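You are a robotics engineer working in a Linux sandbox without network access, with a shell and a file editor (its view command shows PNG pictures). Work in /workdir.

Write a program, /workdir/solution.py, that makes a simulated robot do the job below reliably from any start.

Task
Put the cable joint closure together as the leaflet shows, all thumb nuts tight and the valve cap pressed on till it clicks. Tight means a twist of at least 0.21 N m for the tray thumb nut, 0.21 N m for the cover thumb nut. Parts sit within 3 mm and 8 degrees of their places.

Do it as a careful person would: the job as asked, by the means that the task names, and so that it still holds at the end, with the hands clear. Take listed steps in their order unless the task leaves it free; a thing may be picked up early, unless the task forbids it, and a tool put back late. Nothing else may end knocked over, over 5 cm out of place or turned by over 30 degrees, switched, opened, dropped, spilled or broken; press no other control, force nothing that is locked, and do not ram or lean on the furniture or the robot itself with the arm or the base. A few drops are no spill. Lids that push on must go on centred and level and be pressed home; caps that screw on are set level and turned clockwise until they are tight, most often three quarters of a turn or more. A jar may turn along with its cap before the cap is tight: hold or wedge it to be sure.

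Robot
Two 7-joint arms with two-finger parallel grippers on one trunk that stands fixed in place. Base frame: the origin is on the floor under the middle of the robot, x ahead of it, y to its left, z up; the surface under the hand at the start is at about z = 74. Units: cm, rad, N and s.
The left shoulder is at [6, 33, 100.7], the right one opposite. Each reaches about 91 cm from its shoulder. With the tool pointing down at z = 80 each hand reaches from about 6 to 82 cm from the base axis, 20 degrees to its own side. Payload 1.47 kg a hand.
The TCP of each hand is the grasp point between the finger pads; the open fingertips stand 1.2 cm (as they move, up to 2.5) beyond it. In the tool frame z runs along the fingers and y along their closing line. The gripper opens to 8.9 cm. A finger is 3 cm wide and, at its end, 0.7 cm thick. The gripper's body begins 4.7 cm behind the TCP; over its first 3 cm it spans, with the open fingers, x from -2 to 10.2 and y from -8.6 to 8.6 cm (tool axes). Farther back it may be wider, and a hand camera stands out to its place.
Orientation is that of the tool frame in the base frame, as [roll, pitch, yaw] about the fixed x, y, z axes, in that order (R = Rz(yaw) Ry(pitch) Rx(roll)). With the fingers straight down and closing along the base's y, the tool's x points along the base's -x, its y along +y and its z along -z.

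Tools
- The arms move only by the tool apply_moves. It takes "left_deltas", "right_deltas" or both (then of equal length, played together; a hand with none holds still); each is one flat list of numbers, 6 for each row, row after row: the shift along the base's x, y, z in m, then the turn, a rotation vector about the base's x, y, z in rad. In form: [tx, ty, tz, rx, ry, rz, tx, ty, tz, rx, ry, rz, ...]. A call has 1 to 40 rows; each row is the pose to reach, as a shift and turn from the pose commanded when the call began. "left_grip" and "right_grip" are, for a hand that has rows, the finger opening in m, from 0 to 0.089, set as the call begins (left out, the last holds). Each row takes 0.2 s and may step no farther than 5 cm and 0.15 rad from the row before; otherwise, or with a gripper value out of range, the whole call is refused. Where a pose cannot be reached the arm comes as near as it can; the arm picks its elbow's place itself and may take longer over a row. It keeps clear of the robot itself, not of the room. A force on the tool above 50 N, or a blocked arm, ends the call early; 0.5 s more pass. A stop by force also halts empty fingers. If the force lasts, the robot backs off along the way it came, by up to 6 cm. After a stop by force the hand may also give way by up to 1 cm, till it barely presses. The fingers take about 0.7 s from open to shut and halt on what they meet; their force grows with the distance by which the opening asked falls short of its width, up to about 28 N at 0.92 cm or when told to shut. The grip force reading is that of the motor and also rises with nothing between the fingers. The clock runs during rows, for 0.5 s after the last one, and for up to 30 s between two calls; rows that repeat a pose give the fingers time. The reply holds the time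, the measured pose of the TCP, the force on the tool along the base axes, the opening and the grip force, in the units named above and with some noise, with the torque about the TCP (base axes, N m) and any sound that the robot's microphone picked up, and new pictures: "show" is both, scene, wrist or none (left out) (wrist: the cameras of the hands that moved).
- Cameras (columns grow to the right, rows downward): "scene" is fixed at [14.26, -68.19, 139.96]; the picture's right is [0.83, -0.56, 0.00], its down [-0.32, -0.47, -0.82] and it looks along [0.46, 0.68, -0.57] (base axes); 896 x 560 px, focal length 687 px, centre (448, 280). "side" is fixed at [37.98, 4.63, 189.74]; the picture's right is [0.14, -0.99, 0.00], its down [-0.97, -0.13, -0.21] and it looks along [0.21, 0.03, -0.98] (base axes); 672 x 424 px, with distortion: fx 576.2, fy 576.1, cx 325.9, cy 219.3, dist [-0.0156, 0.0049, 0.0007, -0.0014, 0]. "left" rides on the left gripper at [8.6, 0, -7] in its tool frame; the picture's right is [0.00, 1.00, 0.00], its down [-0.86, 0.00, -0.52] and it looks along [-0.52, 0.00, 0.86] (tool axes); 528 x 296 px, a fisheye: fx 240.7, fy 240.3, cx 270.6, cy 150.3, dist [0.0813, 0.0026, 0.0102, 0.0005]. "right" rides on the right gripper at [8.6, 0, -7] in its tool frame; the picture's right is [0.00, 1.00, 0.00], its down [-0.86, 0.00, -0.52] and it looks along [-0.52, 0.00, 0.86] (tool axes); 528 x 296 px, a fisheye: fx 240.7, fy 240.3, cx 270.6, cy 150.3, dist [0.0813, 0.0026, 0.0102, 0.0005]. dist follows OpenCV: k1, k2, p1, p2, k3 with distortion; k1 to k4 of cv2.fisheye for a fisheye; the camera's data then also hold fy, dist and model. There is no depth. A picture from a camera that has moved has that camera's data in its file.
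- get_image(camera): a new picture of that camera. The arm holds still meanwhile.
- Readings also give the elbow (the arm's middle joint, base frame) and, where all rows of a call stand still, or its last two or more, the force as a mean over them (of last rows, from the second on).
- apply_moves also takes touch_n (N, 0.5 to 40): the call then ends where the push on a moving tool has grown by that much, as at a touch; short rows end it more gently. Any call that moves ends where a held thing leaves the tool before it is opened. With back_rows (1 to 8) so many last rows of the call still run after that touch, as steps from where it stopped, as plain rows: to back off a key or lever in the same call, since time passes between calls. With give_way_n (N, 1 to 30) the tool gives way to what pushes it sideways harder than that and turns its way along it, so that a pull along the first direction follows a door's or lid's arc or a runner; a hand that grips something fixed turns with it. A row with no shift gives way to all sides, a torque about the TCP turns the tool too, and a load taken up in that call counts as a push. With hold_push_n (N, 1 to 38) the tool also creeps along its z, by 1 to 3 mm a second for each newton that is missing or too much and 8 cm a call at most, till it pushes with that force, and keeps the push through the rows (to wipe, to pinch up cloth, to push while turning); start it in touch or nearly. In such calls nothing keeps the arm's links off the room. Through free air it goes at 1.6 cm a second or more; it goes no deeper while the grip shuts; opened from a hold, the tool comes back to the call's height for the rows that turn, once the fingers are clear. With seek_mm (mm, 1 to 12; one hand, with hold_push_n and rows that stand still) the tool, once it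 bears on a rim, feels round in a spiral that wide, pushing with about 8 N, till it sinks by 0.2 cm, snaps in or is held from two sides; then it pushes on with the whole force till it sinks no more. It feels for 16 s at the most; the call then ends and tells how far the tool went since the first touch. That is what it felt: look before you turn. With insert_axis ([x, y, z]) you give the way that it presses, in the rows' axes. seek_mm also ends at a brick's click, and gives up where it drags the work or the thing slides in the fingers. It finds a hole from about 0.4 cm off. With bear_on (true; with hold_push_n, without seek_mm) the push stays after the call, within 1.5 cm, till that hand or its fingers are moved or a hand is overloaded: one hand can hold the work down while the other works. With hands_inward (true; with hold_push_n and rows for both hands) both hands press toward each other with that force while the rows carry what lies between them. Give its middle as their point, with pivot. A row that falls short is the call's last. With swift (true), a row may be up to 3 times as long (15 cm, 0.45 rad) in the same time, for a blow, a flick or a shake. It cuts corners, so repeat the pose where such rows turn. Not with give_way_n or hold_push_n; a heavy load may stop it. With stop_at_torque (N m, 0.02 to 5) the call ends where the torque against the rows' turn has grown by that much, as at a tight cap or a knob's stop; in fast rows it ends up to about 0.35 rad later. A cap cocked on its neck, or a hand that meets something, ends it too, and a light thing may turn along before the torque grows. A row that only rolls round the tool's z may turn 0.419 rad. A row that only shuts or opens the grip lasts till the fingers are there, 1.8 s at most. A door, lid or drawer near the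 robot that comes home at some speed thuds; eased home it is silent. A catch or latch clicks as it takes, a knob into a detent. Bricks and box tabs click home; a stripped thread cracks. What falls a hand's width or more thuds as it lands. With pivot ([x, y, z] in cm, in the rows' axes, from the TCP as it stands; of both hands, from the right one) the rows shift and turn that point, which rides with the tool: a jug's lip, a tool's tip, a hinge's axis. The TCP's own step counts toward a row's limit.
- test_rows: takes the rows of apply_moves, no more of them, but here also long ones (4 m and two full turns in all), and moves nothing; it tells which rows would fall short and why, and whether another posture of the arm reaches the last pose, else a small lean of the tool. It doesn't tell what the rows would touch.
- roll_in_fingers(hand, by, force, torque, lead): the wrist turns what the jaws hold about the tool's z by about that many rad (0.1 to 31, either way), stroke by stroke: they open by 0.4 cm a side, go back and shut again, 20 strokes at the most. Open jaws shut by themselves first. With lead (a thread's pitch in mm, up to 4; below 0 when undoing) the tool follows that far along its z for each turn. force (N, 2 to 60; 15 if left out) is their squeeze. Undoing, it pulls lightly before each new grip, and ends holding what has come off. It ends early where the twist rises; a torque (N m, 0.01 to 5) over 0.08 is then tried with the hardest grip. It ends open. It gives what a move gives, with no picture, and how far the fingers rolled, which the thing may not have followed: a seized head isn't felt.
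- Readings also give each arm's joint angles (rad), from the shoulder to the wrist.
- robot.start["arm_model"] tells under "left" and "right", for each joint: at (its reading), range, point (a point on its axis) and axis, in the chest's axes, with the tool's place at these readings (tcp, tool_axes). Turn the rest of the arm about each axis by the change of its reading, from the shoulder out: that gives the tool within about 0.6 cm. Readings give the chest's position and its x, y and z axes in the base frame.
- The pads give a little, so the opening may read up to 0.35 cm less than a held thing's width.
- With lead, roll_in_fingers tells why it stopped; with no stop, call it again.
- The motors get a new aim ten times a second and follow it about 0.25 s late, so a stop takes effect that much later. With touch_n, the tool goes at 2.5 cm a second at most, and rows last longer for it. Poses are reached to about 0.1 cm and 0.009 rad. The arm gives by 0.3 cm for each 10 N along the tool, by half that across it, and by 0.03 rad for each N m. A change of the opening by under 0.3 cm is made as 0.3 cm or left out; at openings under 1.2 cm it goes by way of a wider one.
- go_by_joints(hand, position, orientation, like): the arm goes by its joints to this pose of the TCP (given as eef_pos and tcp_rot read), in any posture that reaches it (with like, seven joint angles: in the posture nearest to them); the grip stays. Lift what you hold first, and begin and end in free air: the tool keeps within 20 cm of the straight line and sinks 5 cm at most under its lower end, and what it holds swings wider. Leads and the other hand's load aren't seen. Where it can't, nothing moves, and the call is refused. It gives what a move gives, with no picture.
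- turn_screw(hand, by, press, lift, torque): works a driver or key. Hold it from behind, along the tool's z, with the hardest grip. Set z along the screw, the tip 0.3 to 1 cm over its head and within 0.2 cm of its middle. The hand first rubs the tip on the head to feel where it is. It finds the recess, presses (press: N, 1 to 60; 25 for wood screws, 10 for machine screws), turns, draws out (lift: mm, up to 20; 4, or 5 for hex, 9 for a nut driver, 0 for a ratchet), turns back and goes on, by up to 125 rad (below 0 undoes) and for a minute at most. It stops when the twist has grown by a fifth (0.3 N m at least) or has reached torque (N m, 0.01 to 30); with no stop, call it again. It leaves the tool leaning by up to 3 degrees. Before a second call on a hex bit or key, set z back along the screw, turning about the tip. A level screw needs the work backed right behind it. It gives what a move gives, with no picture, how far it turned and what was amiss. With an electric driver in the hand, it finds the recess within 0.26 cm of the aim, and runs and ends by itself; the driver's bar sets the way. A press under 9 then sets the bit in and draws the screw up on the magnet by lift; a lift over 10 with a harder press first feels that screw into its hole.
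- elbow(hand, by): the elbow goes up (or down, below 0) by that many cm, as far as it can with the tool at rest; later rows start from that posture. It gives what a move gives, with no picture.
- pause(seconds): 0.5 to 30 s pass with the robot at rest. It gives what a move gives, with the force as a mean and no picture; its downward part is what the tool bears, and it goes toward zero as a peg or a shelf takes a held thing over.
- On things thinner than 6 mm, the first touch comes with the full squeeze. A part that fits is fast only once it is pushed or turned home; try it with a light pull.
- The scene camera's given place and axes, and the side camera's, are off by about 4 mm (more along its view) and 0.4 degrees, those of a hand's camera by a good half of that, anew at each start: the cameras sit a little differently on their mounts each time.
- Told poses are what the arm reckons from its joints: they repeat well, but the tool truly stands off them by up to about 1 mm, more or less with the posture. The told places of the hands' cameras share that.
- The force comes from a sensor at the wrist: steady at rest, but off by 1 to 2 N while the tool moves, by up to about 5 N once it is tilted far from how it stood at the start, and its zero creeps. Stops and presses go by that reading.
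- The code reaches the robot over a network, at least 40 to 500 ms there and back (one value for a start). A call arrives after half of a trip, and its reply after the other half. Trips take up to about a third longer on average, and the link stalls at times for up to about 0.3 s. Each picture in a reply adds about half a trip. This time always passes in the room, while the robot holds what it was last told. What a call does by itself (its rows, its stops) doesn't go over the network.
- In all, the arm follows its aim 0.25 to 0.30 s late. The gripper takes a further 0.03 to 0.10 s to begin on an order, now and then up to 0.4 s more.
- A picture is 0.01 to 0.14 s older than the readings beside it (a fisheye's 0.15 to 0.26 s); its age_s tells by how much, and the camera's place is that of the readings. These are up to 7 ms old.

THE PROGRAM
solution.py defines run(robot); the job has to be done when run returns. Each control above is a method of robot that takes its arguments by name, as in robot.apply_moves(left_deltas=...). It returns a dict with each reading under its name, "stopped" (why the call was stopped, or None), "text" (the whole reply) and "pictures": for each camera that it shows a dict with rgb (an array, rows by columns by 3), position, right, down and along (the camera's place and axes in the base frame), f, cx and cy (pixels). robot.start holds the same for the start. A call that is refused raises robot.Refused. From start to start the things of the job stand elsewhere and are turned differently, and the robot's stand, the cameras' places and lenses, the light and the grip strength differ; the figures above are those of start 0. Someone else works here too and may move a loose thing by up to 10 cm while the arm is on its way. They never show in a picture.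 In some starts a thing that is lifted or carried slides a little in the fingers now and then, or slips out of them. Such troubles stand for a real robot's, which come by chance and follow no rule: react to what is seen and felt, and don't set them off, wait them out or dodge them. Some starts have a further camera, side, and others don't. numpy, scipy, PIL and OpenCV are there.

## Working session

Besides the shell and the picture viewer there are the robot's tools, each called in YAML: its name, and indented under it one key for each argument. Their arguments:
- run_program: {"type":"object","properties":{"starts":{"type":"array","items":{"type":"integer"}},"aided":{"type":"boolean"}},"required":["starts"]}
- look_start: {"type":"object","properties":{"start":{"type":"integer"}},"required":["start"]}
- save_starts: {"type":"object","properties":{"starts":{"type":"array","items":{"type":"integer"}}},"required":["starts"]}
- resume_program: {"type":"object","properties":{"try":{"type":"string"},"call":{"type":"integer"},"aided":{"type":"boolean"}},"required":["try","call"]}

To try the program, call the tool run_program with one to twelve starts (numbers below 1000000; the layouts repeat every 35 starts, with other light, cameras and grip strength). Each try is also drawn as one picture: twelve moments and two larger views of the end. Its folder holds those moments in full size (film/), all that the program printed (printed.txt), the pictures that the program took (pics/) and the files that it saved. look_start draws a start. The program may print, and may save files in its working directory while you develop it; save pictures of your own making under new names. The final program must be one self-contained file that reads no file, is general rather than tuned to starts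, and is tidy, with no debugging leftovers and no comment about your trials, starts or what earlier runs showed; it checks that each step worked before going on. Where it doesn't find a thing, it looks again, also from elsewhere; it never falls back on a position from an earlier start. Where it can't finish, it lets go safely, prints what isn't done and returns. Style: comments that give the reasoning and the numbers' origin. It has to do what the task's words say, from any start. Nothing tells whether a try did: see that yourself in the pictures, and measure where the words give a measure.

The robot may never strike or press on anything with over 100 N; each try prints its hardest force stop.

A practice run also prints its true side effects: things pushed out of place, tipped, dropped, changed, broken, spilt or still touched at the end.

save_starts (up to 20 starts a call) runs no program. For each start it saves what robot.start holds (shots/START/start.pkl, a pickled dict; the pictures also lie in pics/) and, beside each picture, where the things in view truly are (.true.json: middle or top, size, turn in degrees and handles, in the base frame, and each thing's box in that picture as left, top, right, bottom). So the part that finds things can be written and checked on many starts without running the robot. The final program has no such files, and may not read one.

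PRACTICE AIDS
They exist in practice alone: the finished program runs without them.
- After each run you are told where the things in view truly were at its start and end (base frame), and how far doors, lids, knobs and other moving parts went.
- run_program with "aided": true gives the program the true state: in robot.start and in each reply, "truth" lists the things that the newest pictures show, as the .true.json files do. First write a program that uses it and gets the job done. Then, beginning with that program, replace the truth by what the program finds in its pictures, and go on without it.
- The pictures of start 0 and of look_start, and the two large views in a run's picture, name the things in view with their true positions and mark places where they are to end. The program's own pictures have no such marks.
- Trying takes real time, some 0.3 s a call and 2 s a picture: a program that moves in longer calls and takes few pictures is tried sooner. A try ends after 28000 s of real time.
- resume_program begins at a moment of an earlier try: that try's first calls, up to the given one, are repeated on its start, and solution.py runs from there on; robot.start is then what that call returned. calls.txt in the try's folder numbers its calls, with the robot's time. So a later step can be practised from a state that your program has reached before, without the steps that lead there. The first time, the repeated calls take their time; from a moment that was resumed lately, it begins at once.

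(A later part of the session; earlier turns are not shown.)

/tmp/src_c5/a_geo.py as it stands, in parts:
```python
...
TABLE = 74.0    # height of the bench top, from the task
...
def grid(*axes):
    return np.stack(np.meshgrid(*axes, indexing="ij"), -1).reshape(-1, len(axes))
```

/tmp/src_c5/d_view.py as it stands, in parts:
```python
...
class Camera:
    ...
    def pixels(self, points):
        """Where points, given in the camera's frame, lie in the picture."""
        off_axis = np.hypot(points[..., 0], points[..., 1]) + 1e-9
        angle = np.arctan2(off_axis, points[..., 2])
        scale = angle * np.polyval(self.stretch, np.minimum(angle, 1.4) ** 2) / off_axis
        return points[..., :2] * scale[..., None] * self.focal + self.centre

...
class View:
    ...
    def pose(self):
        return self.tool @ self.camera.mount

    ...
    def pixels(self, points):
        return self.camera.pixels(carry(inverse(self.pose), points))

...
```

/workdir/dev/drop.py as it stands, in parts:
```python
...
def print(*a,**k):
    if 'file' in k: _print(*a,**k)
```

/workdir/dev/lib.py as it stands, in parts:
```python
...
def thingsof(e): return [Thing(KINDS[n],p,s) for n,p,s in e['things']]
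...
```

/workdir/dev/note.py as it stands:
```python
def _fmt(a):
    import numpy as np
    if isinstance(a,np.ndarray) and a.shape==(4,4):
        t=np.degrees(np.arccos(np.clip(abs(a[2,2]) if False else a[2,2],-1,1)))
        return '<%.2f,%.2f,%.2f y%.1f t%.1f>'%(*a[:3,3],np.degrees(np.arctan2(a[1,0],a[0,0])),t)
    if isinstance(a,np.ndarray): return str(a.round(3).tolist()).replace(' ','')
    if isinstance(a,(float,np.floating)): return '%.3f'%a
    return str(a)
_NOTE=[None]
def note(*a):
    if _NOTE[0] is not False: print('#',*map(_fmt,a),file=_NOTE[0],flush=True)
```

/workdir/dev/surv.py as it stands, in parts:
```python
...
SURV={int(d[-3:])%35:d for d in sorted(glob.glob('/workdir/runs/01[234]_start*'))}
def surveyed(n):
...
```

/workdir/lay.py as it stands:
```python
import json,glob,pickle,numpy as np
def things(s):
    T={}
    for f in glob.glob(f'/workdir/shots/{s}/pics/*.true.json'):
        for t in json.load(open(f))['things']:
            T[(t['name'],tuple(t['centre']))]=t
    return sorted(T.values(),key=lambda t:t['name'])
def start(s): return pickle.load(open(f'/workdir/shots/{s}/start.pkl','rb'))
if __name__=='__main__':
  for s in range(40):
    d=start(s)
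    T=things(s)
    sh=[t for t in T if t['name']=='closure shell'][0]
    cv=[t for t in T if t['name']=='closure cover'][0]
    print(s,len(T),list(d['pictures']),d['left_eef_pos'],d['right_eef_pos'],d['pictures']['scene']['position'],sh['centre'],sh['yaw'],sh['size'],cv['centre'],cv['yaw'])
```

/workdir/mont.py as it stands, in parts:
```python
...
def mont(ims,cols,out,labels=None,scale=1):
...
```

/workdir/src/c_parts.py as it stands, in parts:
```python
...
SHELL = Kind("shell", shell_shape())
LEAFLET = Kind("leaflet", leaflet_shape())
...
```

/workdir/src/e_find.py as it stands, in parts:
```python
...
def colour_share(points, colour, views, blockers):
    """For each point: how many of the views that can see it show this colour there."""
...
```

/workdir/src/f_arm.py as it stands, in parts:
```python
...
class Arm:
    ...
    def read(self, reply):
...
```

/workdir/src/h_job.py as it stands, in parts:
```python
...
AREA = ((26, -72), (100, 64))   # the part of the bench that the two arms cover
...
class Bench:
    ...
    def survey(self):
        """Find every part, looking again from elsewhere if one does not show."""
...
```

View /workdir/runs/018_start218/film.png

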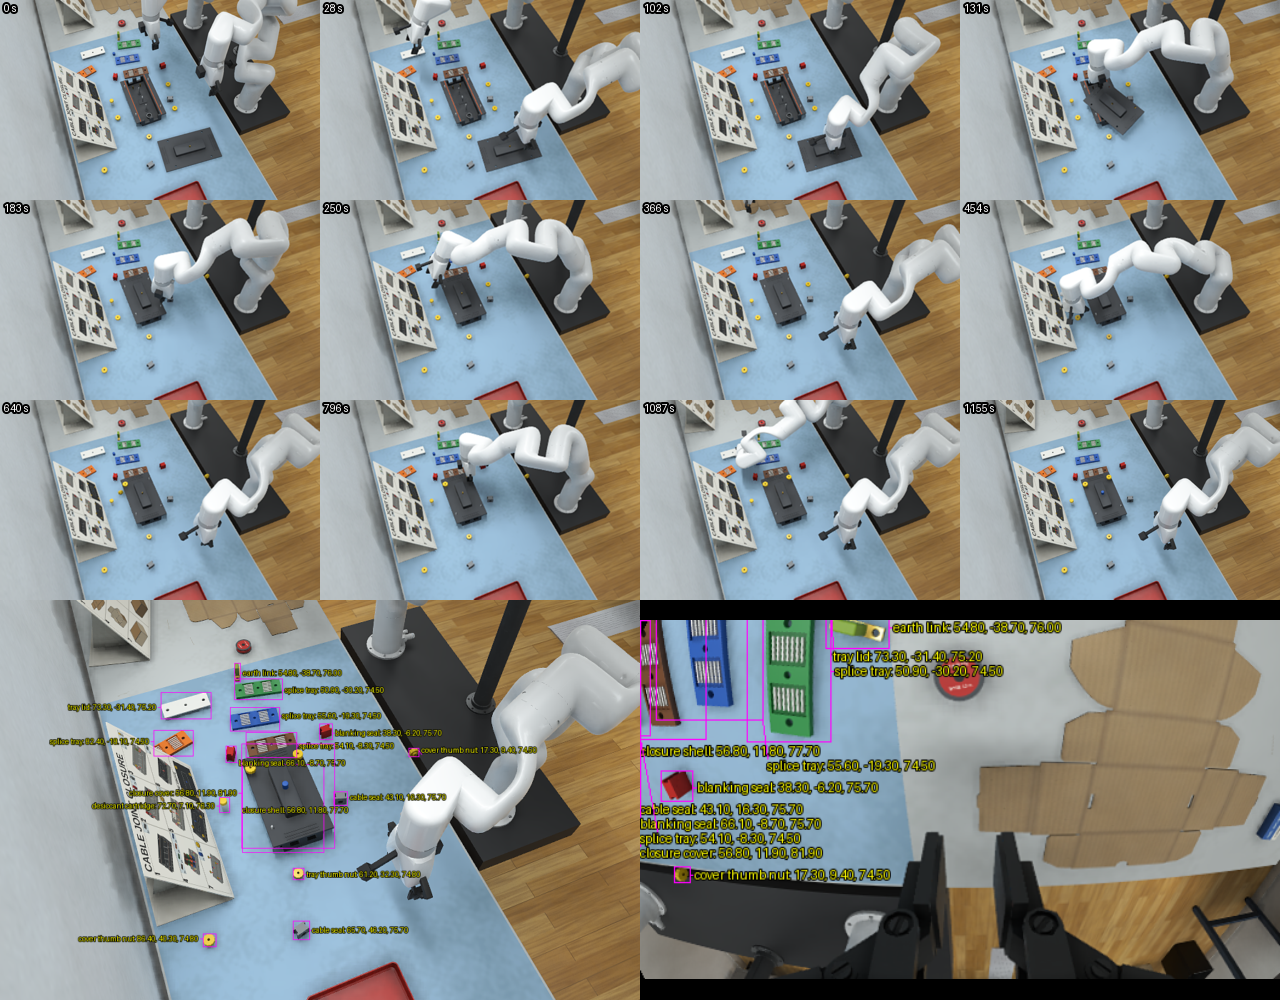

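```bash
cd /workdir; for r in 018_start218 018_start227; do echo == $r; grep -n '!!\|go_by\|REFUSED' runs/$r/trace.txt | grep -v 'touch\|thud' | sed 's/ q=\[[^]]*\]//' | cut -c1-260 | head -30; done
```

```text
== 018_start218
6:2 t=4.9 elbow hand=left by=30 -> p=[36.12,34.43,110.81] F=[0.1,-0.2,-0.1] Tz=-0.01 w=8.88 g=0.0 !! left hand out of reach, approached as far as the arm can: row 1
13:6 t=15.4 elbow hand=left by=30 -> p=[73.37,12.9,99.95] F=[-0.2,-0.4,-0.1] Tz=0.02 w=8.88 g=0.0 !! left hand out of reach, approached as far as the arm can: row 1
37:16 t=48.6 elbow hand=right by=30 -> p=[56.93,12.12,92.01] F=[-0.1,0.3,0.2] Tz=0.0 w=8.88 g=0.0 !! right hand out of reach, approached as far as the arm can: row 1
39:18 t=53.2 elbow hand=left by=30 -> p=[43.98,50.01,98.0] F=[0.3,-0.5,-0.4] Tz=0.0 w=8.88 g=0.2 !! left hand out of reach, approached as far as the arm can: row 1
248:68 t=239.9 elbow hand=left by=30 -> p=[37.35,51.95,90.56] F=[-0.1,-0.5,-0.7] Tz=0.03 w=8.88 g=0.0 !! left hand out of reach, approached as far as the arm can: row 1
266:78 t=263.4 elbow hand=right by=30 -> p=[37.33,-52.11,90.7] F=[-0.9,0.1,-1.7] Tz=-0.01 w=8.88 g=0.0 !! right hand out of reach, approached as far as the arm can: row 1
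292:86 t=307.9 elbow hand=right by=30 -> p=[35.26,-27.08,90.66] F=[-0.7,0.0,-1.8] Tz=-0.01 w=8.88 g=0.0 !! right hand out of reach, approached as far as the arm can: row 1
319:97 t=362.3 elbow hand=right by=30 -> p=[52.37,-61.28,80.2] F=[-0.2,0.0,-0.1] Tz=-0.02 w=8.88 g=0.0 !! right hand out of reach, approached as far as the arm can: row 1
329:101 t=381.9 elbow hand=left by=30 -> p=[44.01,49.98,97.98] F=[0.1,0.0,-0.9] Tz=0.01 w=8.88 g=0.0 !! left hand out of reach, approached as far as the arm can: row 1
388:126 t=445.0 elbow hand=left by=30 -> p=[63.82,3.04,90.71] F=[0.0,-0.4,-0.9] Tz=0.01 w=3.29 g=0.1 !! left hand out of reach, approached as far as the arm can: row 1
415:139 t=480.1 elbow hand=left by=30 -> p=[67.72,12.81,83.89] F=[0.1,0.2,-1.0] Tz=0.0 w=0.0 g=22.0 !! left hand out of reach, approached as far as the arm can: row 1
435:145 t=518.6 elbow hand=left by=30 -> p=[66.43,2.43,84.28] F=[0.1,0.0,-1.1] Tz=0.01 w=8.88 g=0.0 !! left hand out of reach, approached as far as the arm can: row 1
444:148 t=535.4 elbow hand=left by=30 -> p=[66.39,2.46,85.23] F=[-0.2,0.1,-0.8] Tz=0.0 w=8.88 g=0.0 !! left hand out of reach, approached as far as the arm can: row 1
453:152 t=546.2 elbow hand=left by=30 -> p=[66.46,2.34,85.08] F=[-2.7,0.5,11.1] Tz=0.03 w=3.0 g=1.6 !! left hand out of reach, approached as far as the arm can: row 1
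469:158 t=571.4 elbow hand=right by=30 -> p=[66.67,-4.94,80.56] F=[-3.5,0.9,-0.9] Tz=-0.49 w=4.13 g=0.2 !! right hand out of reach, approached as far as the arm can: row 1
471:160 t=577.9 swift=True left=13x[22.59,-47.59,-13.55,-0.0,-0.0,-2.56] -> p=[66.51,2.27,85.07] F=[-1.5,-1.0,2.7] Tz=0.05 w=2.95 g=0.0 !! stops so far: 1, the hardest at 50 N / stopped in row 13 (left hand): the force on the tool passed its limit at 50 N (the
473:161 t=579.7 left=4x[0.0,0.0,14.93,-0.02,-0.04,-0.0] -> p=[66.54,2.46,99.88] F=[0.0,0.3,-0.4] Tz=0.02 w=2.95 g=0.1 !! stops so far: 1, the hardest at 50 N
474:162 t=583.1 go_by_joints hand=left position=[48.79, 11.27, 100.0] orientation=[3.14, 0.0, -0.47] like=[0.47, 0.0, 0.0, 1.6, 0.0, 1.5, 0.0] -> p=[48.79,11.28,99.98] F=[-0.1,0.0,-1.0] Tz=0.01 w=2.95 g=0.2 !! stops so far: 1, the hardest at 50 N
475:163 t=587.8 left=20x[17.66,-8.83,-15.74,0.0,0.0,-2.09] -> p=[66.48,2.35,85.1] F=[-1.9,1.2,9.9] Tz=-0.02 w=3.0 g=1.8 !! stops so far: 1, the hardest at 50 N
477:164 t=591.1 swift=True left=12x[-0.03,0.1,-1.86,0.0,-0.0,2.1] -> p=[66.56,2.46,82.96] F=[0.9,-0.4,5.9] Tz=0.05 w=2.95 g=1.0 !! stops so far: 1, the hardest at 50 N
479:165 t=594.6 swift=True left=13x[-0.11,-0.01,2.28,-0.0,0.0,2.1] -> p=[66.31,2.49,85.11] F=[0.3,0.7,5.8] Tz=0.02 w=2.95 g=0.4 !! stops so far: 1, the hardest at 50 N
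485:166 t=602.7 elbow hand=left by=30 -> p=[66.36,2.5,85.12] F=[0.1,-0.1,5.6] Tz=0.01 w=2.95 g=0.6 !! left hand out of reach, approached as far as the arm can: row 1 / stops so far: 1, the hardest at 50 N
486:167 t=606.5 swift=True left_grip=0.041 left=15x[0.08,-0.28,2.1,-0.01,0.0,3.08] -> p=[66.4,2.3,86.71] F=[0.3,-0.1,-0.9] Tz=0.01 w=4.08 g=0.2 !! stops so far: 1, the hardest at 50 N
492:169 t=611.1 swift=True left=8x[0.08,0.18,-0.8,-0.0,0.0,-0.99] -> p=[66.5,2.38,84.96] F=[-2.6,1.4,10.0] Tz=-0.02 w=4.15 g=2.8 !! stops so far: 1, the hardest at 50 N
494:170 t=612.5 elbow hand=left by=30 -> p=[66.52,2.38,84.96] F=[-2.3,1.2,10.0] Tz=-0.02 w=4.15 g=2.2 !! left hand out of reach, approached as far as the arm can: row 1 / stops so far: 1, the hardest at 50 N
495:171 t=615.6 swift=True left=12x[-0.01,0.05,-1.72,0.0,-0.01,2.1] -> p=[66.53,2.32,82.86] F=[-0.4,-0.1,5.3] Tz=-0.01 w=4.08 g=1.0 !! stops so far: 1, the hardest at 50 N
497:172 t=618.8 swift=True left=12x[-0.02,0.11,2.38,-0.0,-0.0,2.09] -> p=[66.47,2.6,85.02] F=[0.3,0.2,2.1] Tz=0.0 w=4.08 g=0.1 !! stops so far: 1, the hardest at 50 N
503:173 t=627.3 elbow hand=left by=30 -> p=[66.47,2.6,85.02] F=[0.4,0.1,2.1] Tz=0.02 w=4.08 g=0.2 !! left hand out of reach, approached as far as the arm can: row 1 / stops so far: 1, the hardest at 50 N
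504:174 t=630.4 swift=True left=11x[-22.47,47.4,12.98,-0.0,-0.0,-1.64] -> p=[43.96,49.99,97.84] F=[0.0,-0.2,-1.0] Tz=0.0 w=4.08 g=0.0 !! stops so far: 1, the hardest at 50 N
505:175 t=634.1 swift=True right_grip=0.033 right=14x[22.55,52.25,-10.67,0.01,-0.0,1.56] -> p=[66.47,2.24,87.25] F=[-0.6,0.2,-0.1] Tz=-0.02 w=3.31 g=0.1 !! stops so far: 1, the hardest at 50 N
== 018_start227
35:14 t=43.9 elbow hand=right by=30 -> p=[56.24,11.16,92.05] F=[-0.5,0.2,-0.1] Tz=-0.01 w=8.89 g=0.1 !! right hand out of reach, approached as far as the arm can: row 1
240:61 t=220.0 elbow hand=left by=30 -> p=[59.96,33.8,81.24] F=[-0.1,0.0,-0.1] Tz=0.01 w=8.89 g=0.0 !! left hand out of reach, approached as far as the arm can: row 1
412:127 t=453.3 elbow hand=left by=30 -> p=[43.98,49.98,97.97] F=[0.1,0.3,-0.2] Tz=0.0 w=4.07 g=0.1 !! left hand out of reach, approached as far as the arm can: row 1
423:131 t=471.8 elbow hand=left by=30 -> p=[49.54,3.99,86.29] F=[-0.1,0.6,-0.2] Tz=0.01 w=4.07 g=0.1 !! left hand out of reach, approached as far as the arm can: row 1
432:136 t=487.4 elbow hand=left by=30 -> p=[44.02,49.93,98.02] F=[0.0,0.2,-0.2] Tz=0.0 w=4.07 g=0.0 !! left hand out of reach, approached as far as the arm can: row 1
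443:140 t=506.6 elbow hand=left by=30 -> p=[49.02,3.92,86.5] F=[0.3,0.4,-0.3] Tz=0.01 w=4.07 g=0.0 !! left hand out of reach, approached as far as the arm can: row 1
468:150 t=544.0 elbow hand=left by=30 -> p=[44.03,49.98,97.93] F=[0.1,0.2,-0.1] Tz=0.01 w=3.28 g=0.0 !! left hand out of reach, approached as far as the arm can: row 1
479:154 t=562.3 elbow hand=left by=30 -> p=[49.64,4.08,86.18] F=[0.4,0.0,0.2] Tz=0.0 w=3.28 g=0.1 !! left hand out of reach, approached as far as the arm can: row 1
490:160 t=579.7 elbow hand=left by=30 -> p=[49.5,4.05,83.37] F=[0.2,0.4,-0.4] Tz=0.0 w=3.28 g=0.0 !! left hand out of reach, approached as far as the arm can: row 1
493:162 t=584.2 elbow hand=left by=30 -> p=[49.48,3.98,86.4] F=[-0.1,0.5,-0.3] Tz=0.01 w=3.28 g=0.1 !! left hand out of reach, approached as far as the arm can: row 1
539:176 t=652.3 elbow hand=left by=30 -> p=[49.0,4.21,86.36] F=[-0.1,0.4,-0.1] Tz=0.0 w=8.89 g=0.0 !! left hand out of reach, approached as far as the arm can: row 1
542:178 t=657.8 elbow hand=left by=30 -> p=[37.44,51.85,90.76] F=[-0.5,0.7,-0.6] Tz=-0.03 w=8.89 g=0.2 !! left hand out of reach, approached as far as the arm can: row 1
557:186 t=675.4 elbow hand=left by=30 -> p=[35.35,26.87,90.79] F=[0.1,0.9,-0.5] Tz=-0.04 w=8.89 g=0.1 !! left hand out of reach, approached as far as the arm can: row 1
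561:189 t=681.3 elbow hand=right by=30 -> p=[37.16,-51.65,91.13] F=[-0.1,0.6,0.0] Tz=-0.04 w=8.84 g=0.0 !! right hand out of reach, approached as far as the arm can: row 1
587:197 t=722.7 elbow hand=right by=30 -> p=[35.17,-26.59,91.09] F=[-0.1,0.2,-0.1] Tz=-0.01 w=8.84 g=0.0 !! right hand out of reach, approached as far as the arm can: row 1
597:202 t=737.4 elbow hand=left by=30 -> p=[49.94,4.23,85.69] F=[0.2,0.3,-0.4] Tz=0.01 w=8.89 g=0.1 !! left hand out of reach, approached as far as the arm can: row 1
601:205 t=745.6 elbow hand=right by=30 -> p=[76.74,-68.99,83.35] F=[0.0,0.8,-0.3] Tz=-0.03 w=8.84 g=0.1 !! right hand out of reach, approached as far as the arm can: row 1
618:212 t=778.3 elbow hand=right by=30 -> p=[67.66,-61.94,83.35] F=[-0.4,0.4,0.1] Tz=0.01 w=8.84 g=0.1 !! right hand out of reach, approached as far as the arm can: row 1
627:215 t=796.4 elbow hand=right by=30 -> p=[67.73,-61.93,83.28] F=[-0.3,0.6,-0.2] Tz=0.01 w=8.84 g=0.0 !! right hand out of reach, approached as far as the arm can: row 1
646:225 t=816.8 elbow hand=right by=30 -> p=[40.94,16.01,88.94] F=[-0.5,0.6,0.0] Tz=0.02 w=0.0 g=22.5 !! right hand out of reach, approached as far as the arm can: row 1
648:227 t=822.5 elbow hand=left by=30 -> p=[44.03,49.92,98.08] F=[0.3,0.1,0.0] Tz=0.01 w=8.89 g=0.1 !! left hand out of reach, approached as far as the arm can: row 1
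679:241 t=867.0 elbow hand=right by=30 -> p=[36.43,10.48,83.6] F=[-0.5,0.6,0.0] Tz=0.05 w=3.32 g=0.0 !! right hand out of reach, approached as far as the arm can: row 1
777:280 t=1007.3 elbow hand=left by=30 -> p=[37.39,51.88,90.86] F=[0.3,0.9,-0.8] Tz=-0.03 w=8.89 g=0.2 !! left hand out of reach, approached as far as the arm can: row 1
792:288 t=1025.0 elbow hand=left by=30 -> p=[35.42,26.86,90.8] F=[0.4,0.9,-0.4] Tz=-0.03 w=8.89 g=0.0 !! left hand out of reach, approached as far as the arm can: row 1
821:298 t=1070.8 elbow hand=right by=30 -> p=[35.2,-26.6,91.1] F=[-0.1,0.5,0.1] Tz=-0.04 w=8.89 g=0.0 !! right hand out of reach, approached as far as the arm can: row 1
824:300 t=1075.7 elbow hand=right by=30 -> p=[78.85,-61.01,81.33] F=[-2.3,0.0,0.9] Tz=-0.08 w=8.89 g=0.2 !! right hand out of reach, approached as far as the arm can: row 1
833:304 t=1093.8 elbow hand=right by=30 -> p=[78.45,-66.23,80.83] F=[-3.5,-0.3,1.5] Tz=-0.1 w=8.91 g=0.1 !! right hand out of reach, approached as far as the arm can: row 1
840:307 t=1106.7 elbow hand=right by=30 -> p=[78.54,-66.13,81.06] F=[-2.3,0.6,2.8] Tz=-0.02 w=8.91 g=0.0 !! right hand out of reach, approached as far as the arm can: row 1
862:317 t=1149.0 elbow hand=left by=30 -> p=[44.01,49.98,97.98] F=[0.2,0.4,-0.3] Tz=0.02 w=8.89 g=0.1 !! left hand out of reach, approached as far as the arm can: row 1
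911:336 t=1227.3 elbow hand=right by=30 -> p=[56.16,0.08,86.04] F=[-0.4,0.4,0.6] Tz=0.0 w=8.89 g=0.0 !! right hand out of reach, approached as far as the arm can: row 1
```

```bash
cd /workdir; ls shots | head -50 | tr '\n' ' '; ls shots/8 shots/8/pics; ls runs/018_start227/film; cat mont.py
```

```text
0 1 10 11 12 13 14 15 16 17 18 19 2 20 21 22 23 24 25 26 27 28 29 3 30 31 32 33 34 35 36 37 38 39 4 5 6 7 8 9 shots/8:
pics
start.pkl

shots/8/pics:
000_left.json
000_left.png
000_left.true.json
000_right.json
000_right.png
000_right.true.json
000_scene.json
000_scene.png
000_scene.true.json
000_side.json
000_side.png
000_side.true.json
00_0s.png
01_50s.png
02_101s.png
03_147s.png
04_190s.png
05_300s.png
06_373s.png
07_537s.png
08_677s.png
09_945s.png
10_1130s.png
11_1313s.png
import cv2,sys,numpy as np
def mont(ims,cols,out,labels=None,scale=1):
    ims=[cv2.resize(i,None,fx=scale,fy=scale,interpolation=cv2.INTER_AREA if scale<1 else cv2.INTER_CUBIC) if scale!=1 else i.copy() for i in ims]
    h=max(i.shape[0] for i in ims);w=max(i.shape[1] for i in ims)
    rows=(len(ims)+cols-1)//cols
    M=np.zeros((rows*h,cols*w,3),np.uint8)
    for k,i in enumerate(ims):
        if i.ndim==2: i=cv2.cvtColor(i,cv2.COLOR_GRAY2BGR)
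        if labels: cv2.putText(i,str(labels[k]),(4,16),0,0.55,(0,0,255),2)
        M[k//cols*h:k//cols*h+i.shape[0],k%cols*w:k%cols*w+i.shape[1]]=i
    cv2.imwrite(out,M)
```

View /workdir/runs/018_start227/film.png

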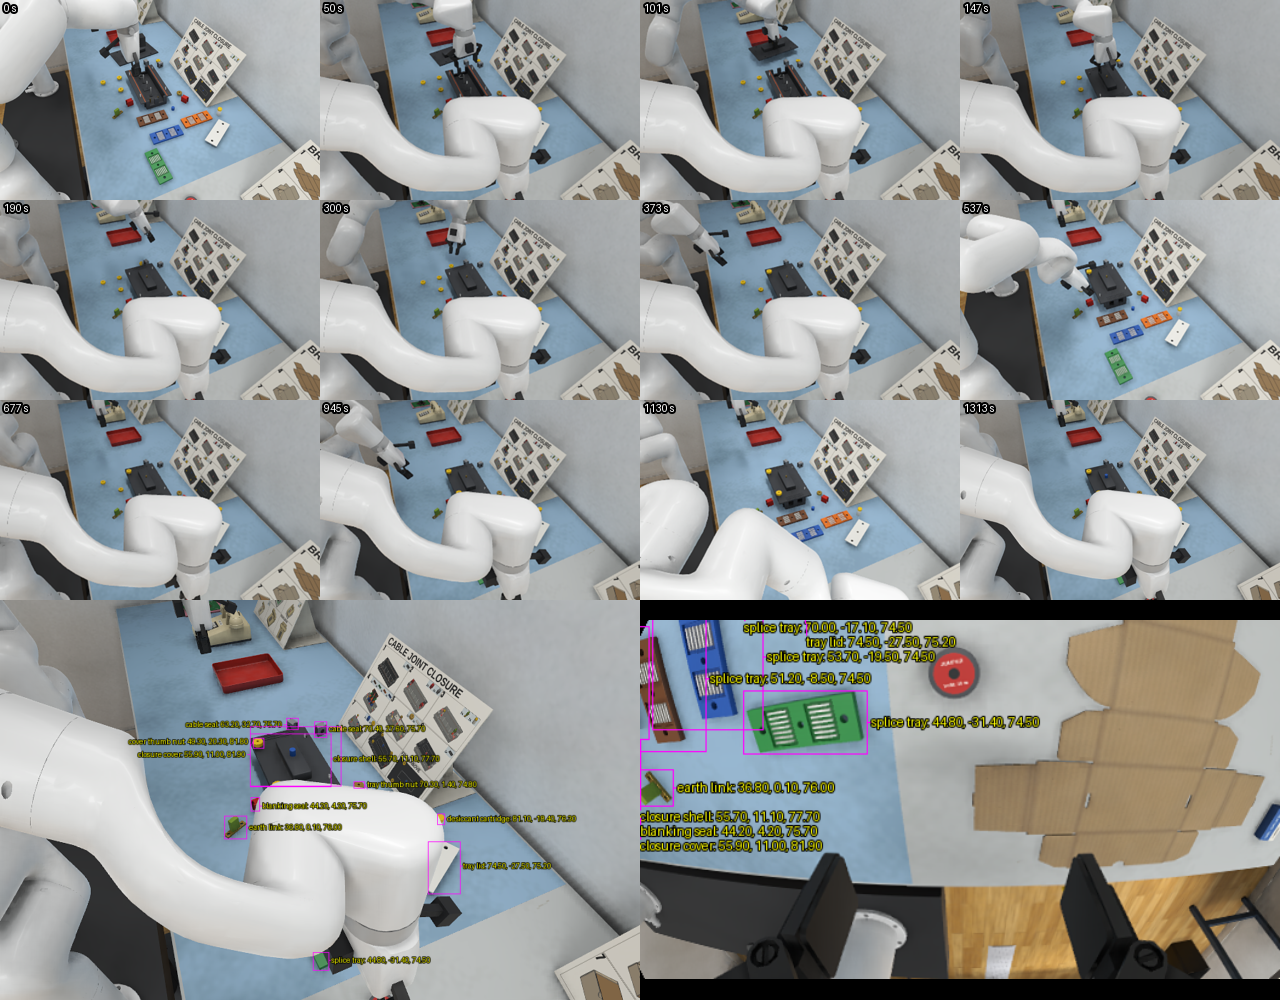

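```bash
cd /workdir; cat dev/surv.py; python3 - <<'E' 2>&1 | grep -v '^#' | head -70
exec(open('dev/lib.py').read()); exec(open('dev/surv.py').read())
import collections
P=[]
for n in range(35):
    try: b=surveyed(n)
    except Exception as e: print(n,e); continue
    th=b.things if hasattr(b,'things') else b[0]
    for t in th:
        if t.kind is not LEAFLET: P.append((t.pose[0,3],t.pose[1,3],t.kind.name,n))
    L=[t for t in th if t.kind is LEAFLET][0]; S=[t for t in th if t.kind is SHELL][0]
    if n<6: print(n,'leaflet',L.pose[:2,3],'shell',S.pose[:2,3])
P.sort(key=lambda p:p[1])
for p in P[:14]+P[-8:]: print(round(p[0],1),round(p[1],1),p[2:])
P.sort(key=lambda p:p[0])
for p in P[:4]+P[-8:]: print(round(p[0],1),round(p[1],1),p[2:])
E
```

```text
# cached calibrated cameras for the survey runs
import lay
class R:
    start=lay.start(0)
    class Refused(Exception): pass
SURV={int(d[-3:])%35:d for d in sorted(glob.glob('/workdir/runs/01[234]_start*'))}
def surveyed(n):
    d=SURV[n]; cams={}; V=mkviews(loadlog(os.path.basename(d)),cams)[:16]; S=thingsof(pickle.load(open(d+'/survey.pkl','rb')))
    if not os.path.exists(d+'/cams.pkl'):
        P=S[0].pose
        for h,c in cams.items():
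            for _ in range(2): calibrate(c,SHELL.shape,P,best_views([v for v in V if v.camera is c],SHELL.shape,P,6))
        pickle.dump({h:{k:vars(c)[k] for k in('mount','focal','centre')} for h,c in cams.items()},open(d+'/cams.pkl','wb'))
    for h,c in pickle.load(open(d+'/cams.pkl','rb')).items(): vars(cams[h]).update(c)
    return V,S
Traceback (most recent call last):
  File "<stdin>", line 9, in <module>
AttributeError: 'View' object has no attribute 'kind'
```

```bash
cd /workdir; python3 - <<'E' 2>&1 | grep -v '^#' | head -70
exec(open('dev/lib.py').read()); exec(open('dev/surv.py').read())
P=[]
for n in range(35):
    th=thingsof(pickle.load(open(SURV[n]+'/survey.pkl','rb')))
    for t in th:
        if t.kind is not LEAFLET: P.append((t.pose[0,3],t.pose[1,3],t.kind.name,n))
    L=[t for t in th if t.kind is LEAFLET][0]; S=[t for t in th if t.kind is SHELL][0]
    if n<6: print(n,'leaflet',L.pose[:2,3],'shell',S.pose[:2,3])
P.sort(key=lambda p:p[1])
for p in P[:14]+P[-8:]: print(round(p[0],1),round(p[1],1),p[2:])
P.sort(key=lambda p:p[0])
for p in P[:4]+P[-8:]: print(round(p[0],1),round(p[1],1),p[2:])
ims=[]
for n in (0,7,14,21):
    V,S=surveyed(n)
    ims+=[np.uint8(V[i].rgb[...,::-1]) for i in (3,7)]
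mont(ims,2,'/tmp/o.png')
E
```

```text
0 leaflet [83.125 11.226] shell [58.766 13.022]
1 leaflet [78.713 -4.158] shell [56.004 -4.02 ]
2 leaflet [78.41  -2.241] shell [55.865 -4.433]
3 leaflet [77.623  5.429] shell [56.081  6.016]
4 leaflet [78.567  5.869] shell [56.007  5.994]
5 leaflet [74.473  0.902] shell [56.766 14.266]
64.7 -61.9 ('green tray', 29)
65.2 -60.1 ('earth link', 11)
74.8 -59.1 ('blue tray', 21)
57.0 -57.6 ('green tray', 27)
56.6 -57.4 ('green tray', 22)
50.1 -57.1 ('green tray', 10)
45.7 -56.1 ('brown tray', 29)
67.5 -55.4 ('orange tray', 18)
73.1 -54.5 ('cartridge', 10)
47.3 -53.7 ('green tray', 11)
55.9 -53.7 ('green tray', 12)
68.4 -53.5 ('green tray', 26)
77.1 -53.2 ('cartridge', 22)
79.2 -53.1 ('earth link', 28)
67.7 42.9 ('cover', 19)
42.6 44.6 ('cover', 5)
57.2 44.7 ('cover', 9)
54.9 44.7 ('cover', 15)
56.2 45.1 ('cover', 0)
45.2 45.2 ('cover', 8)
65.7 46.2 ('cable seal', 8)
60.1 47.9 ('cover', 17)
26.6 3.3 ('cover thumb nut', 2)
30.4 13.0 ('cover thumb nut', 9)
30.7 -12.5 ('blue tray', 22)
31.4 -16.4 ('brown tray', 5)
85.6 -32.9 ('blanking seal', 12)
86.4 -19.8 ('blanking seal', 3)
86.4 40.3 ('cover thumb nut', 8)
86.5 -29.1 ('tray lid', 33)
86.7 -33.5 ('cartridge', 5)
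86.9 -28.1 ('blanking seal', 14)
88.2 -34.3 ('earth link', 25)
92.2 -32.6 ('cartridge', 14)
```

View /tmp/o.png

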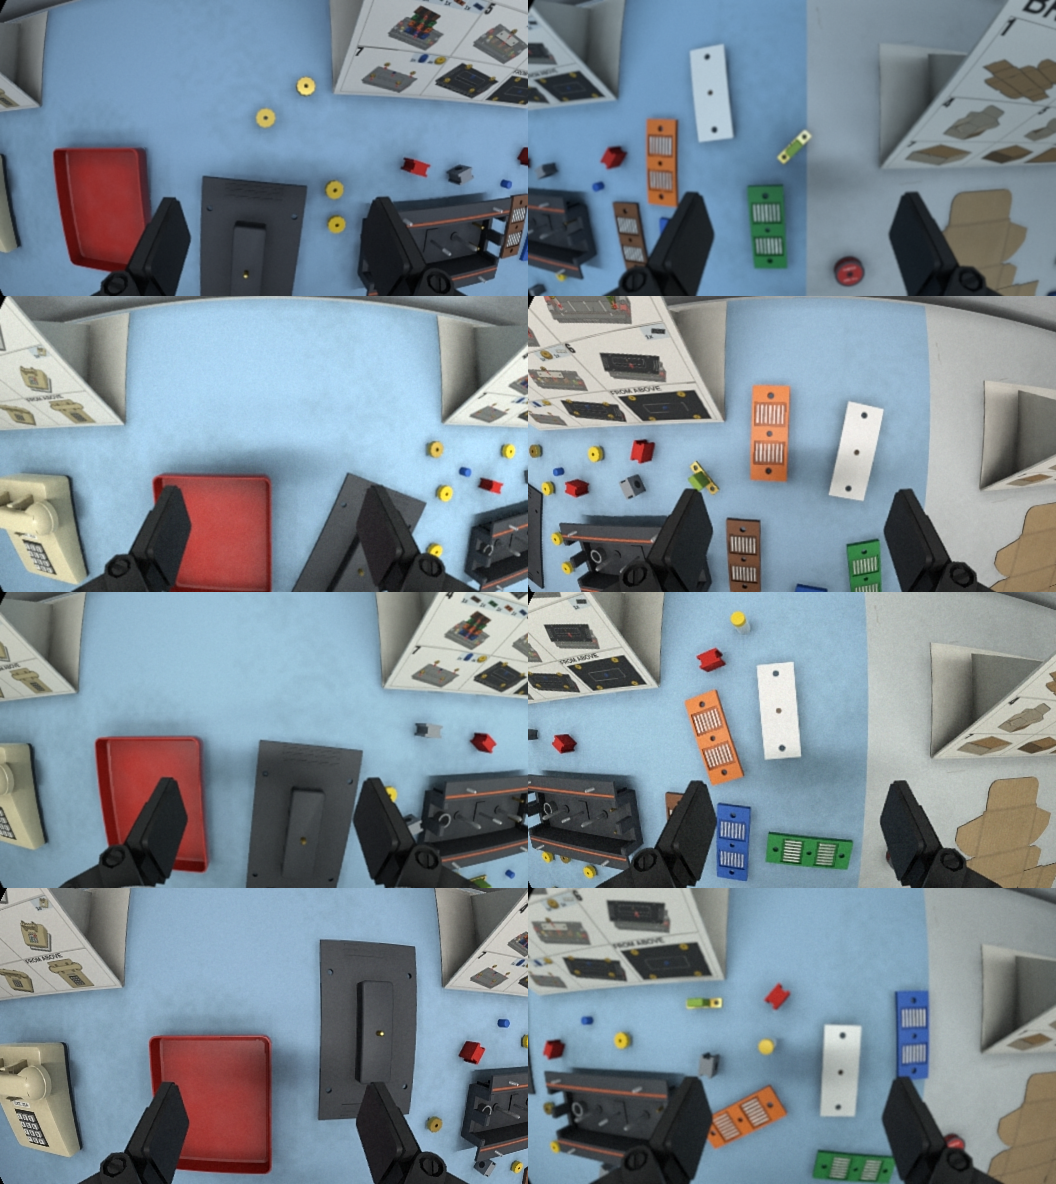

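```bash
cd /workdir; python3 - <<'E' 2>&1 | grep -v '^#' | head -70
exec(open('dev/lib.py').read()); exec(open('dev/surv.py').read())
G=grid(np.arange(50,110,.25),np.arange(-100,-20,.25),[TABLE])
for n,c,e in ((0,(355,168),(279,168)),(7,(453,193),(402,193)),(14,(403,163),(338,163)),(21,(452,163),(400,163))):
    V,S=surveyed(n); px=V[7].pixels(G)
    print(n,[G[np.linalg.norm(px-p,axis=1).argmin(),:2] for p in (c,e)])
xs,ys=(np.arange(low - 4, high, 1.5) for low, high in zip(*AREA))
points = grid(xs,ys, [TABLE])
for n in range(35):
    V,S=surveyed(n)
    m=colour_share(points,"mat",V,[])>0.15
    rows=m.reshape(len(xs),-1).mean(0)
    print(n, points[m,1].min(), np.percentile(points[m,1],1), ys[rows>0.3].min(), 'front',xs[m.reshape(len(xs),-1).mean(1)>0.2].min(), 'min part y', round(min(t.pose[1,3] for t in S),1))
E
```

```text
0 [array([ 71.75, -53.75]), array([ 71.75, -42.  ])]
7 [array([ 66.75, -73.75]), array([ 67.5 , -62.75])]
14 [array([ 72.25, -63.25]), array([ 72.25, -51.75])]
21 [array([ 72.  , -73.25]), array([ 72.25, -62.25])]
0 -41.5 -41.5 -41.5 front 25.0 min part y -40.2
1 -56.5 -56.5 -56.5 front 22.0 min part y -52.4
2 -56.5 -56.5 -56.5 front 22.0 min part y -48.2
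3 -47.5 -46.0 -46.0 front 22.0 min part y -38.3
4 -47.5 -46.0 -46.0 front 22.0 min part y -36.9
5 -41.5 -41.5 -41.5 front 22.0 min part y -38.1
6 -46.0 -46.0 -46.0 front 22.0 min part y -40.2
7 -62.5 -61.0 -61.0 front 22.0 min part y -52.4
8 -41.5 -41.5 -41.5 front 22.0 min part y -38.6
9 -47.5 -46.0 -46.0 front 22.0 min part y -39.7
10 -62.5 -61.0 -61.0 front 22.0 min part y -57.1
11 -62.5 -61.0 -62.5 front 25.0 min part y -60.1
12 -56.5 -56.5 -56.5 front 22.0 min part y -53.7
13 -52.0 -52.0 -52.0 front 22.0 min part y -44.4
14 -52.0 -52.0 -52.0 front 25.0 min part y -42.8
15 -41.5 -41.5 -41.5 front 22.0 min part y -34.9
16 -56.5 -56.5 -56.5 front 22.0 min part y -50.3
17 -41.5 -41.5 -41.5 front 22.0 min part y -31.3
18 -56.5 -56.5 -56.5 front 25.0 min part y -55.4
19 -53.5 -46.0 -46.0 front 22.0 min part y -46.4
20 -52.0 -52.0 -52.0 front 22.0 min part y -41.1
21 -64.0 -61.0 -61.0 front 25.0 min part y -59.1
22 -62.5 -61.0 -61.0 front 22.0 min part y -57.4
23 -52.0 -52.0 -52.0 front 22.0 min part y -46.6
24 -58.0 -56.5 -56.5 front 22.0 min part y -52.3
25 -52.0 -52.0 -52.0 front 22.0 min part y -44.1
26 -56.5 -56.5 -56.5 front 25.0 min part y -53.5
27 -61.0 -61.0 -61.0 front 22.0 min part y -57.6
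28 -58.0 -56.5 -56.5 front 22.0 min part y -53.1
29 -62.5 -61.0 -61.0 front 22.0 min part y -61.9
30 -52.0 -52.0 -52.0 front 22.0 min part y -44.2
31 -47.5 -46.0 -46.0 front 22.0 min part y -42.3
32 -52.0 -50.5 -52.0 front 22.0 min part y -40.0
33 -46.0 -46.0 -46.0 front 25.0 min part y -41.6
34 -62.5 -61.0 -61.0 front 22.0 min part y -48.5
```

```bash
cd /workdir; cat tr.sh; cat show.py; ./tr.sh 018_start218 126 161 210 | grep -v cand | sed 's/ q=\[[^]]*\]//' | cut -c1-200
```

```text
#!/bin/bash
# tr.sh RUN FROM TO : calls and notes
awk -v a=$2 -v b=$3 '/^[0-9]+ t=/{n=$1} n>=a&&n<=b' /workdir/runs/$1/trace.txt | grep -v '   cand' | sed -e 's/swift=True //' -e 's/stopped in row/row/' | tr '\n' '\r' | sed 's/\r    pic \([0-9]*\) [a-z]*/ P\1/g' | tr '\r' '\n' | cut -c1-${4:-230}
# show.py RUN:CALL ... : the first picture at or after that call, with the step's part drawn in
exec(open('/workdir/dev/lib.py').read())
ims=[]
for a in sys.argv[1:]:
    r,c=a.split(':')
    with open(glob.glob(f'/workdir/runs/{r}')[0]+'/log.pks','rb') as f:
        while (e:=pickle.load(f))['call']<int(c): pass
    v=viewof(e); S=thingsof(e); k=KINDS[e['kind']]; t=min([t for t in S if t.kind is k and t.seat is None],key=lambda t:gap(t.pose,v.tool))
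    P=v.tool@inverse(e['grasp']) if e['holding'] else t.pose
    im=overlay(v,[(k.shape,P)],1,solids(S,t)); cv2.putText(im,a[-8:],(4,14),0,.5,(0,0,255)); ims.append(im)
ims+=[ims[0]*0]*(len(ims)%2)
cv2.imwrite('/tmp/o.png',np.vstack([np.hstack(ims[i:i+2]) for i in range(0,len(ims),2)]))
126 t=445.0 elbow hand=left by=30 -> p=[63.82,3.04,90.71] F=[0.0,-0.4,-0.9] Tz=0.01 w=3.29 g=0.1 !! left hand out of reach, approached as far as the arm can: row 1
127 t=449.7 left_grip=0.041 left=19x[8.57,13.19,-3.78,0.01,-0.0,-2.05] -> p=[72.39,16.17,86.92] F=[0.2,0.2,-1.0] Tz=0.01 w=4.08 g=0.0 P78
# track cover thumb nut 0.825 <72.51,16.32,74.00 y0.1 t0.0> [0.119,0.089,0.0]
128 t=453.7 touch_n=6 left=5x[0.12,0.11,-6.8,0.0,0.0,-0.0] -> p=[72.49,16.27,80.15] F=[0.2,-0.2,-1.2] Tz=0.0 w=4.08 g=0.1 P79
# track cover thumb nut 0.797 <72.51,16.38,74.00 y0.0 t0.0> [0.001,0.062,0.0]
# track cover thumb nut 0.836 <72.50,16.33,73.97 y0.0 t0.0> [-0.009,-0.053,-0.027]
129 t=456.2 touch_n=4 left=8x[-0.0,0.02,-3.23,0.0,0.0,-0.0] -> p=[72.5,16.33,76.95] F=[0.3,-0.1,-1.0] Tz=0.01 w=4.08 g=0.1
130 t=457.4 left_grip=0.0 left=1x[0.0,0.0,0.0,0.0,0.0,-0.0] -> p=[72.48,16.34,76.9] F=[0.2,0.0,-1.0] Tz=0.01 w=2.81 g=26.9
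# gripped 0.110 [-0.024,0.01,-0.005]
131 t=458.7 left=3x[0.0,0.0,4.0,0.0,0.0,-0.0] -> p=[72.43,16.29,80.8] F=[0.4,0.1,-1.2] Tz=0.01 w=2.81 g=26.5
# load 0.000
132 t=460.2 left=3x[-4.35,-2.7,8.12,0.0,-0.0,-0.1] -> p=[68.17,13.64,88.98] F=[0.5,-0.5,-0.9] Tz=0.01 w=2.81 g=26.3
133 t=461.8 left=4x[0.0,0.0,0.0,-0.39,0.2,-0.0] -> p=[68.13,13.52,89.1] F=[0.2,-0.6,-0.9] Tz=-0.02 w=2.81 g=27.2
# SETBACK DROP <67.57,12.41,86.45 y-7.9 t25.3>
134 t=462.9 left_grip=0.039 left=1x[0.0,0.0,0.0,0.0,-0.0,0.0] -> p=[68.15,13.65,89.01] F=[0.1,-0.1,-1.2] Tz=0.0 w=3.89 g=0.1 !! heard: thud
135 t=464.3 left_grip=0.0 left=1x[0.0,0.0,0.0,0.0,-0.0,0.0] -> p=[68.15,13.65,89.02] F=[0.2,0.0,-1.0] Tz=0.0 w=0.0 g=21.6
# SETBACK cover thumb nut it slipped out of the fingers
136 t=468.5 left=17x[-0.4,-0.78,-5.07,0.35,0.54,2.85] -> p=[67.76,12.84,84.0] F=[0.4,0.0,-1.0] Tz=0.01 w=0.0 g=22.0 P80
137 t=471.8 left=12x[-0.01,0.0,-0.02,-0.0,0.0,2.1] -> p=[67.75,12.84,83.97] F=[0.2,0.1,-1.1] Tz=0.01 w=0.0 g=22.1 P81
138 t=475.1 left=12x[-0.0,0.0,-0.01,-0.0,0.0,2.1] -> p=[67.77,12.81,83.96] F=[0.3,-0.1,-0.8] Tz=0.0 w=0.0 g=21.6 P82
# close 0.000 <66.74,12.29,74.48 y-142.8 t37.7>
139 t=480.1 elbow hand=left by=30 -> p=[67.72,12.81,83.89] F=[0.1,0.2,-1.0] Tz=0.0 w=0.0 g=22.0 !! left hand out of reach, approached as far as the arm can: row 1
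140 t=483.2 left_grip=0.089 left=12x[-17.79,-0.32,8.64,0.4,-0.32,-1.74] -> p=[49.96,12.55,92.56] F=[0.2,-0.2,-1.0] Tz=0.02 w=8.88 g=0.1 P83
141 t=485.7 left_grip=0.089 left=8x[12.99,-13.02,-0.01,-0.0,0.0,0.0] -> p=[62.93,-0.48,92.57] F=[-0.1,-0.3,-1.2] Tz=0.02 w=8.88 g=0.1 P84
142 t=488.1 left_grip=0.089 left=8x[13.0,12.99,-0.01,-0.0,0.0,-0.0] -> p=[75.91,12.51,92.5] F=[0.1,-0.2,-1.2] Tz=0.01 w=8.88 g=0.0 P85
143 t=490.6 left_grip=0.089 left=8x[-12.99,12.99,0.01,-0.0,0.0,0.0] -> p=[62.91,25.48,92.54] F=[-0.1,0.0,-1.2] Tz=-0.01 w=8.88 g=0.1 P86
144 t=517.3 left=15x[3.5,-23.03,-8.29,0.57,0.17,-2.5] -> p=[66.42,2.44,84.26] F=[0.2,-0.1,-0.9] Tz=0.01 w=8.88 g=0.0 P87
145 t=518.6 elbow hand=left by=30 -> p=[66.43,2.43,84.28] F=[0.1,0.0,-1.1] Tz=0.01 w=8.88 g=0.0 !! left hand out of reach, approached as far as the arm can: row 1
146 t=521.9 left=12x[-0.0,0.03,-1.04,-0.0,0.0,2.1] -> p=[66.47,2.48,83.23] F=[0.1,0.1,-0.8] Tz=0.01 w=8.88 g=0.0 P88
147 t=525.2 left=12x[-0.01,-0.01,2.0,0.0,0.0,2.1] -> p=[66.4,2.46,85.25] F=[0.3,0.2,-0.7] Tz=0.01 w=8.88 g=0.1 P89
# close 0.754 <66.52,3.21,75.34 y89.6 t90.0>
# found again cover thumb nut <66.52,3.21,75.34 y89.6 t90.0>
# PLAN cover thumb nut 0.000 left False 0.700 <66.52,3.21,75.34 y89.6 t90.0> <66.52,2.41,77.24 y-0.4 t180.0> <40.10,3.31,77.24 y-30.0 t180.0> 1.600 <40.50,4.00,75.34 y-37.8 t90.0>
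148 t=535.4 elbow hand=left by=30 -> p=[66.39,2.46,85.23] F=[-0.2,0.1,-0.8] Tz=0.0 w=8.88 g=0.0 !! left hand out of reach, approached as far as the arm can: row 1
149 t=538.1 left_grip=0.03 left=10x[0.13,-0.05,2.01,0.0,-0.0,-1.65] -> p=[66.57,2.45,87.17] F=[0.3,-0.1,-1.0] Tz=0.01 w=2.95 g=0.1 P90
# track cover thumb nut 0.733 <66.44,3.22,75.34 y92.5 t90.0> [-0.084,0.008,0.0]
150 t=541.2 touch_n=6 left=5x[-0.06,-0.0,-6.78,0.0,0.0,0.05] -> p=[66.54,2.42,82.97] F=[-0.3,0.2,0.4] Tz=0.02 w=2.95 g=0.0 !! row 3 (left hand): touch P91
# SETBACK cover thumb nut the left hand met something
151 t=544.9 left=14x[-0.07,0.0,1.27,-0.0,-0.0,-2.58] -> p=[66.46,2.33,85.08] F=[-2.7,1.1,11.2] Tz=0.0 w=3.05 g=1.5 P92
152 t=546.2 elbow hand=left by=30 -> p=[66.46,2.34,85.08] F=[-2.7,0.5,11.1] Tz=0.03 w=3.0 g=1.6 !! left hand out of reach, approached as far as the arm can: row 1
153 t=549.3 left=12x[0.01,0.08,-1.84,0.01,-0.0,2.1] -> p=[66.74,2.48,82.75] F=[5.7,-1.8,2.0] Tz=0.07 w=3.05 g=0.1 P93
154 t=552.6 left=12x[-0.27,-0.06,2.49,-0.0,0.0,2.09] -> p=[66.22,2.41,85.11] F=[0.5,0.4,3.5] Tz=-0.02 w=2.95 g=0.0 P94
# close 0.737 <66.45,3.31,75.34 y91.9 t90.0>
# found again cover thumb nut <66.45,3.31,75.34 y91.9 t90.0>
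# PLAN cover thumb nut 0.000 right False 0.700 <66.45,3.31,75.34 y91.9 t90.0> <66.53,1.06,77.03 y91.9 t120.0> <39.65,5.46,76.96 y120.0 t150.0> 2.700 <40.50,4.00,74.71 y120.0 t0.0>
155 t=563.5 left=11x[-22.22,47.59,12.89,0.0,-0.0,-1.63] -> p=[43.86,50.04,97.79] F=[0.3,-0.3,-0.8] Tz=0.01 w=2.95 g=0.2
156 t=567.5 right_grip=0.041 right=14x[22.82,42.42,-15.98,0.83,-0.81,1.44] -> p=[66.84,-7.58,82.02] F=[-3.7,1.0,-0.8] Tz=-0.5 w=4.13 g=0.1 P95
# track cover thumb nut 0.847 <66.48,3.24,75.34 y87.5 t90.0> [0.028,-0.062,0.0]
157 t=570.0 touch_n=6 right=5x[-0.56,5.82,-3.4,0.0,0.0,-0.08] -> p=[66.66,-4.93,80.57] F=[-3.7,-0.2,0.5] Tz=-0.46 w=4.13 g=0.6 !! row 2 (right hand): touch P96
# SETBACK cover thumb nut the right hand met something
158 t=571.4 elbow hand=right by=30 -> p=[66.67,-4.94,80.56] F=[-3.5,0.9,-0.9] Tz=-0.49 w=4.13 g=0.2 !! right hand out of reach, approached as far as the arm can: row 1
159 t=574.8 right=12x[-22.67,-45.06,17.44,-0.82,0.82,-1.41] -> p=[43.86,-50.07,97.89] F=[-0.4,0.0,0.0] Tz=-0.02 w=4.13 g=0.0
160 t=577.9 left=13x[22.59,-47.59,-13.55,-0.0,-0.0,-2.56] -> p=[66.51,2.27,85.07] F=[-1.5,-1.0,2.7] Tz=0.05 w=2.95 g=0.0 !! stops so far: 1, the hardest at 50 N / row 13 (left 
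161 t=579.7 left=4x[0.0,0.0,14.93,-0.02,-0.04,-0.0] -> p=[66.54,2.46,99.88] F=[0.0,0.3,-0.4] Tz=0.02 w=2.95 g=0.1 !! stops so far: 1, the hardest at 50 N
```

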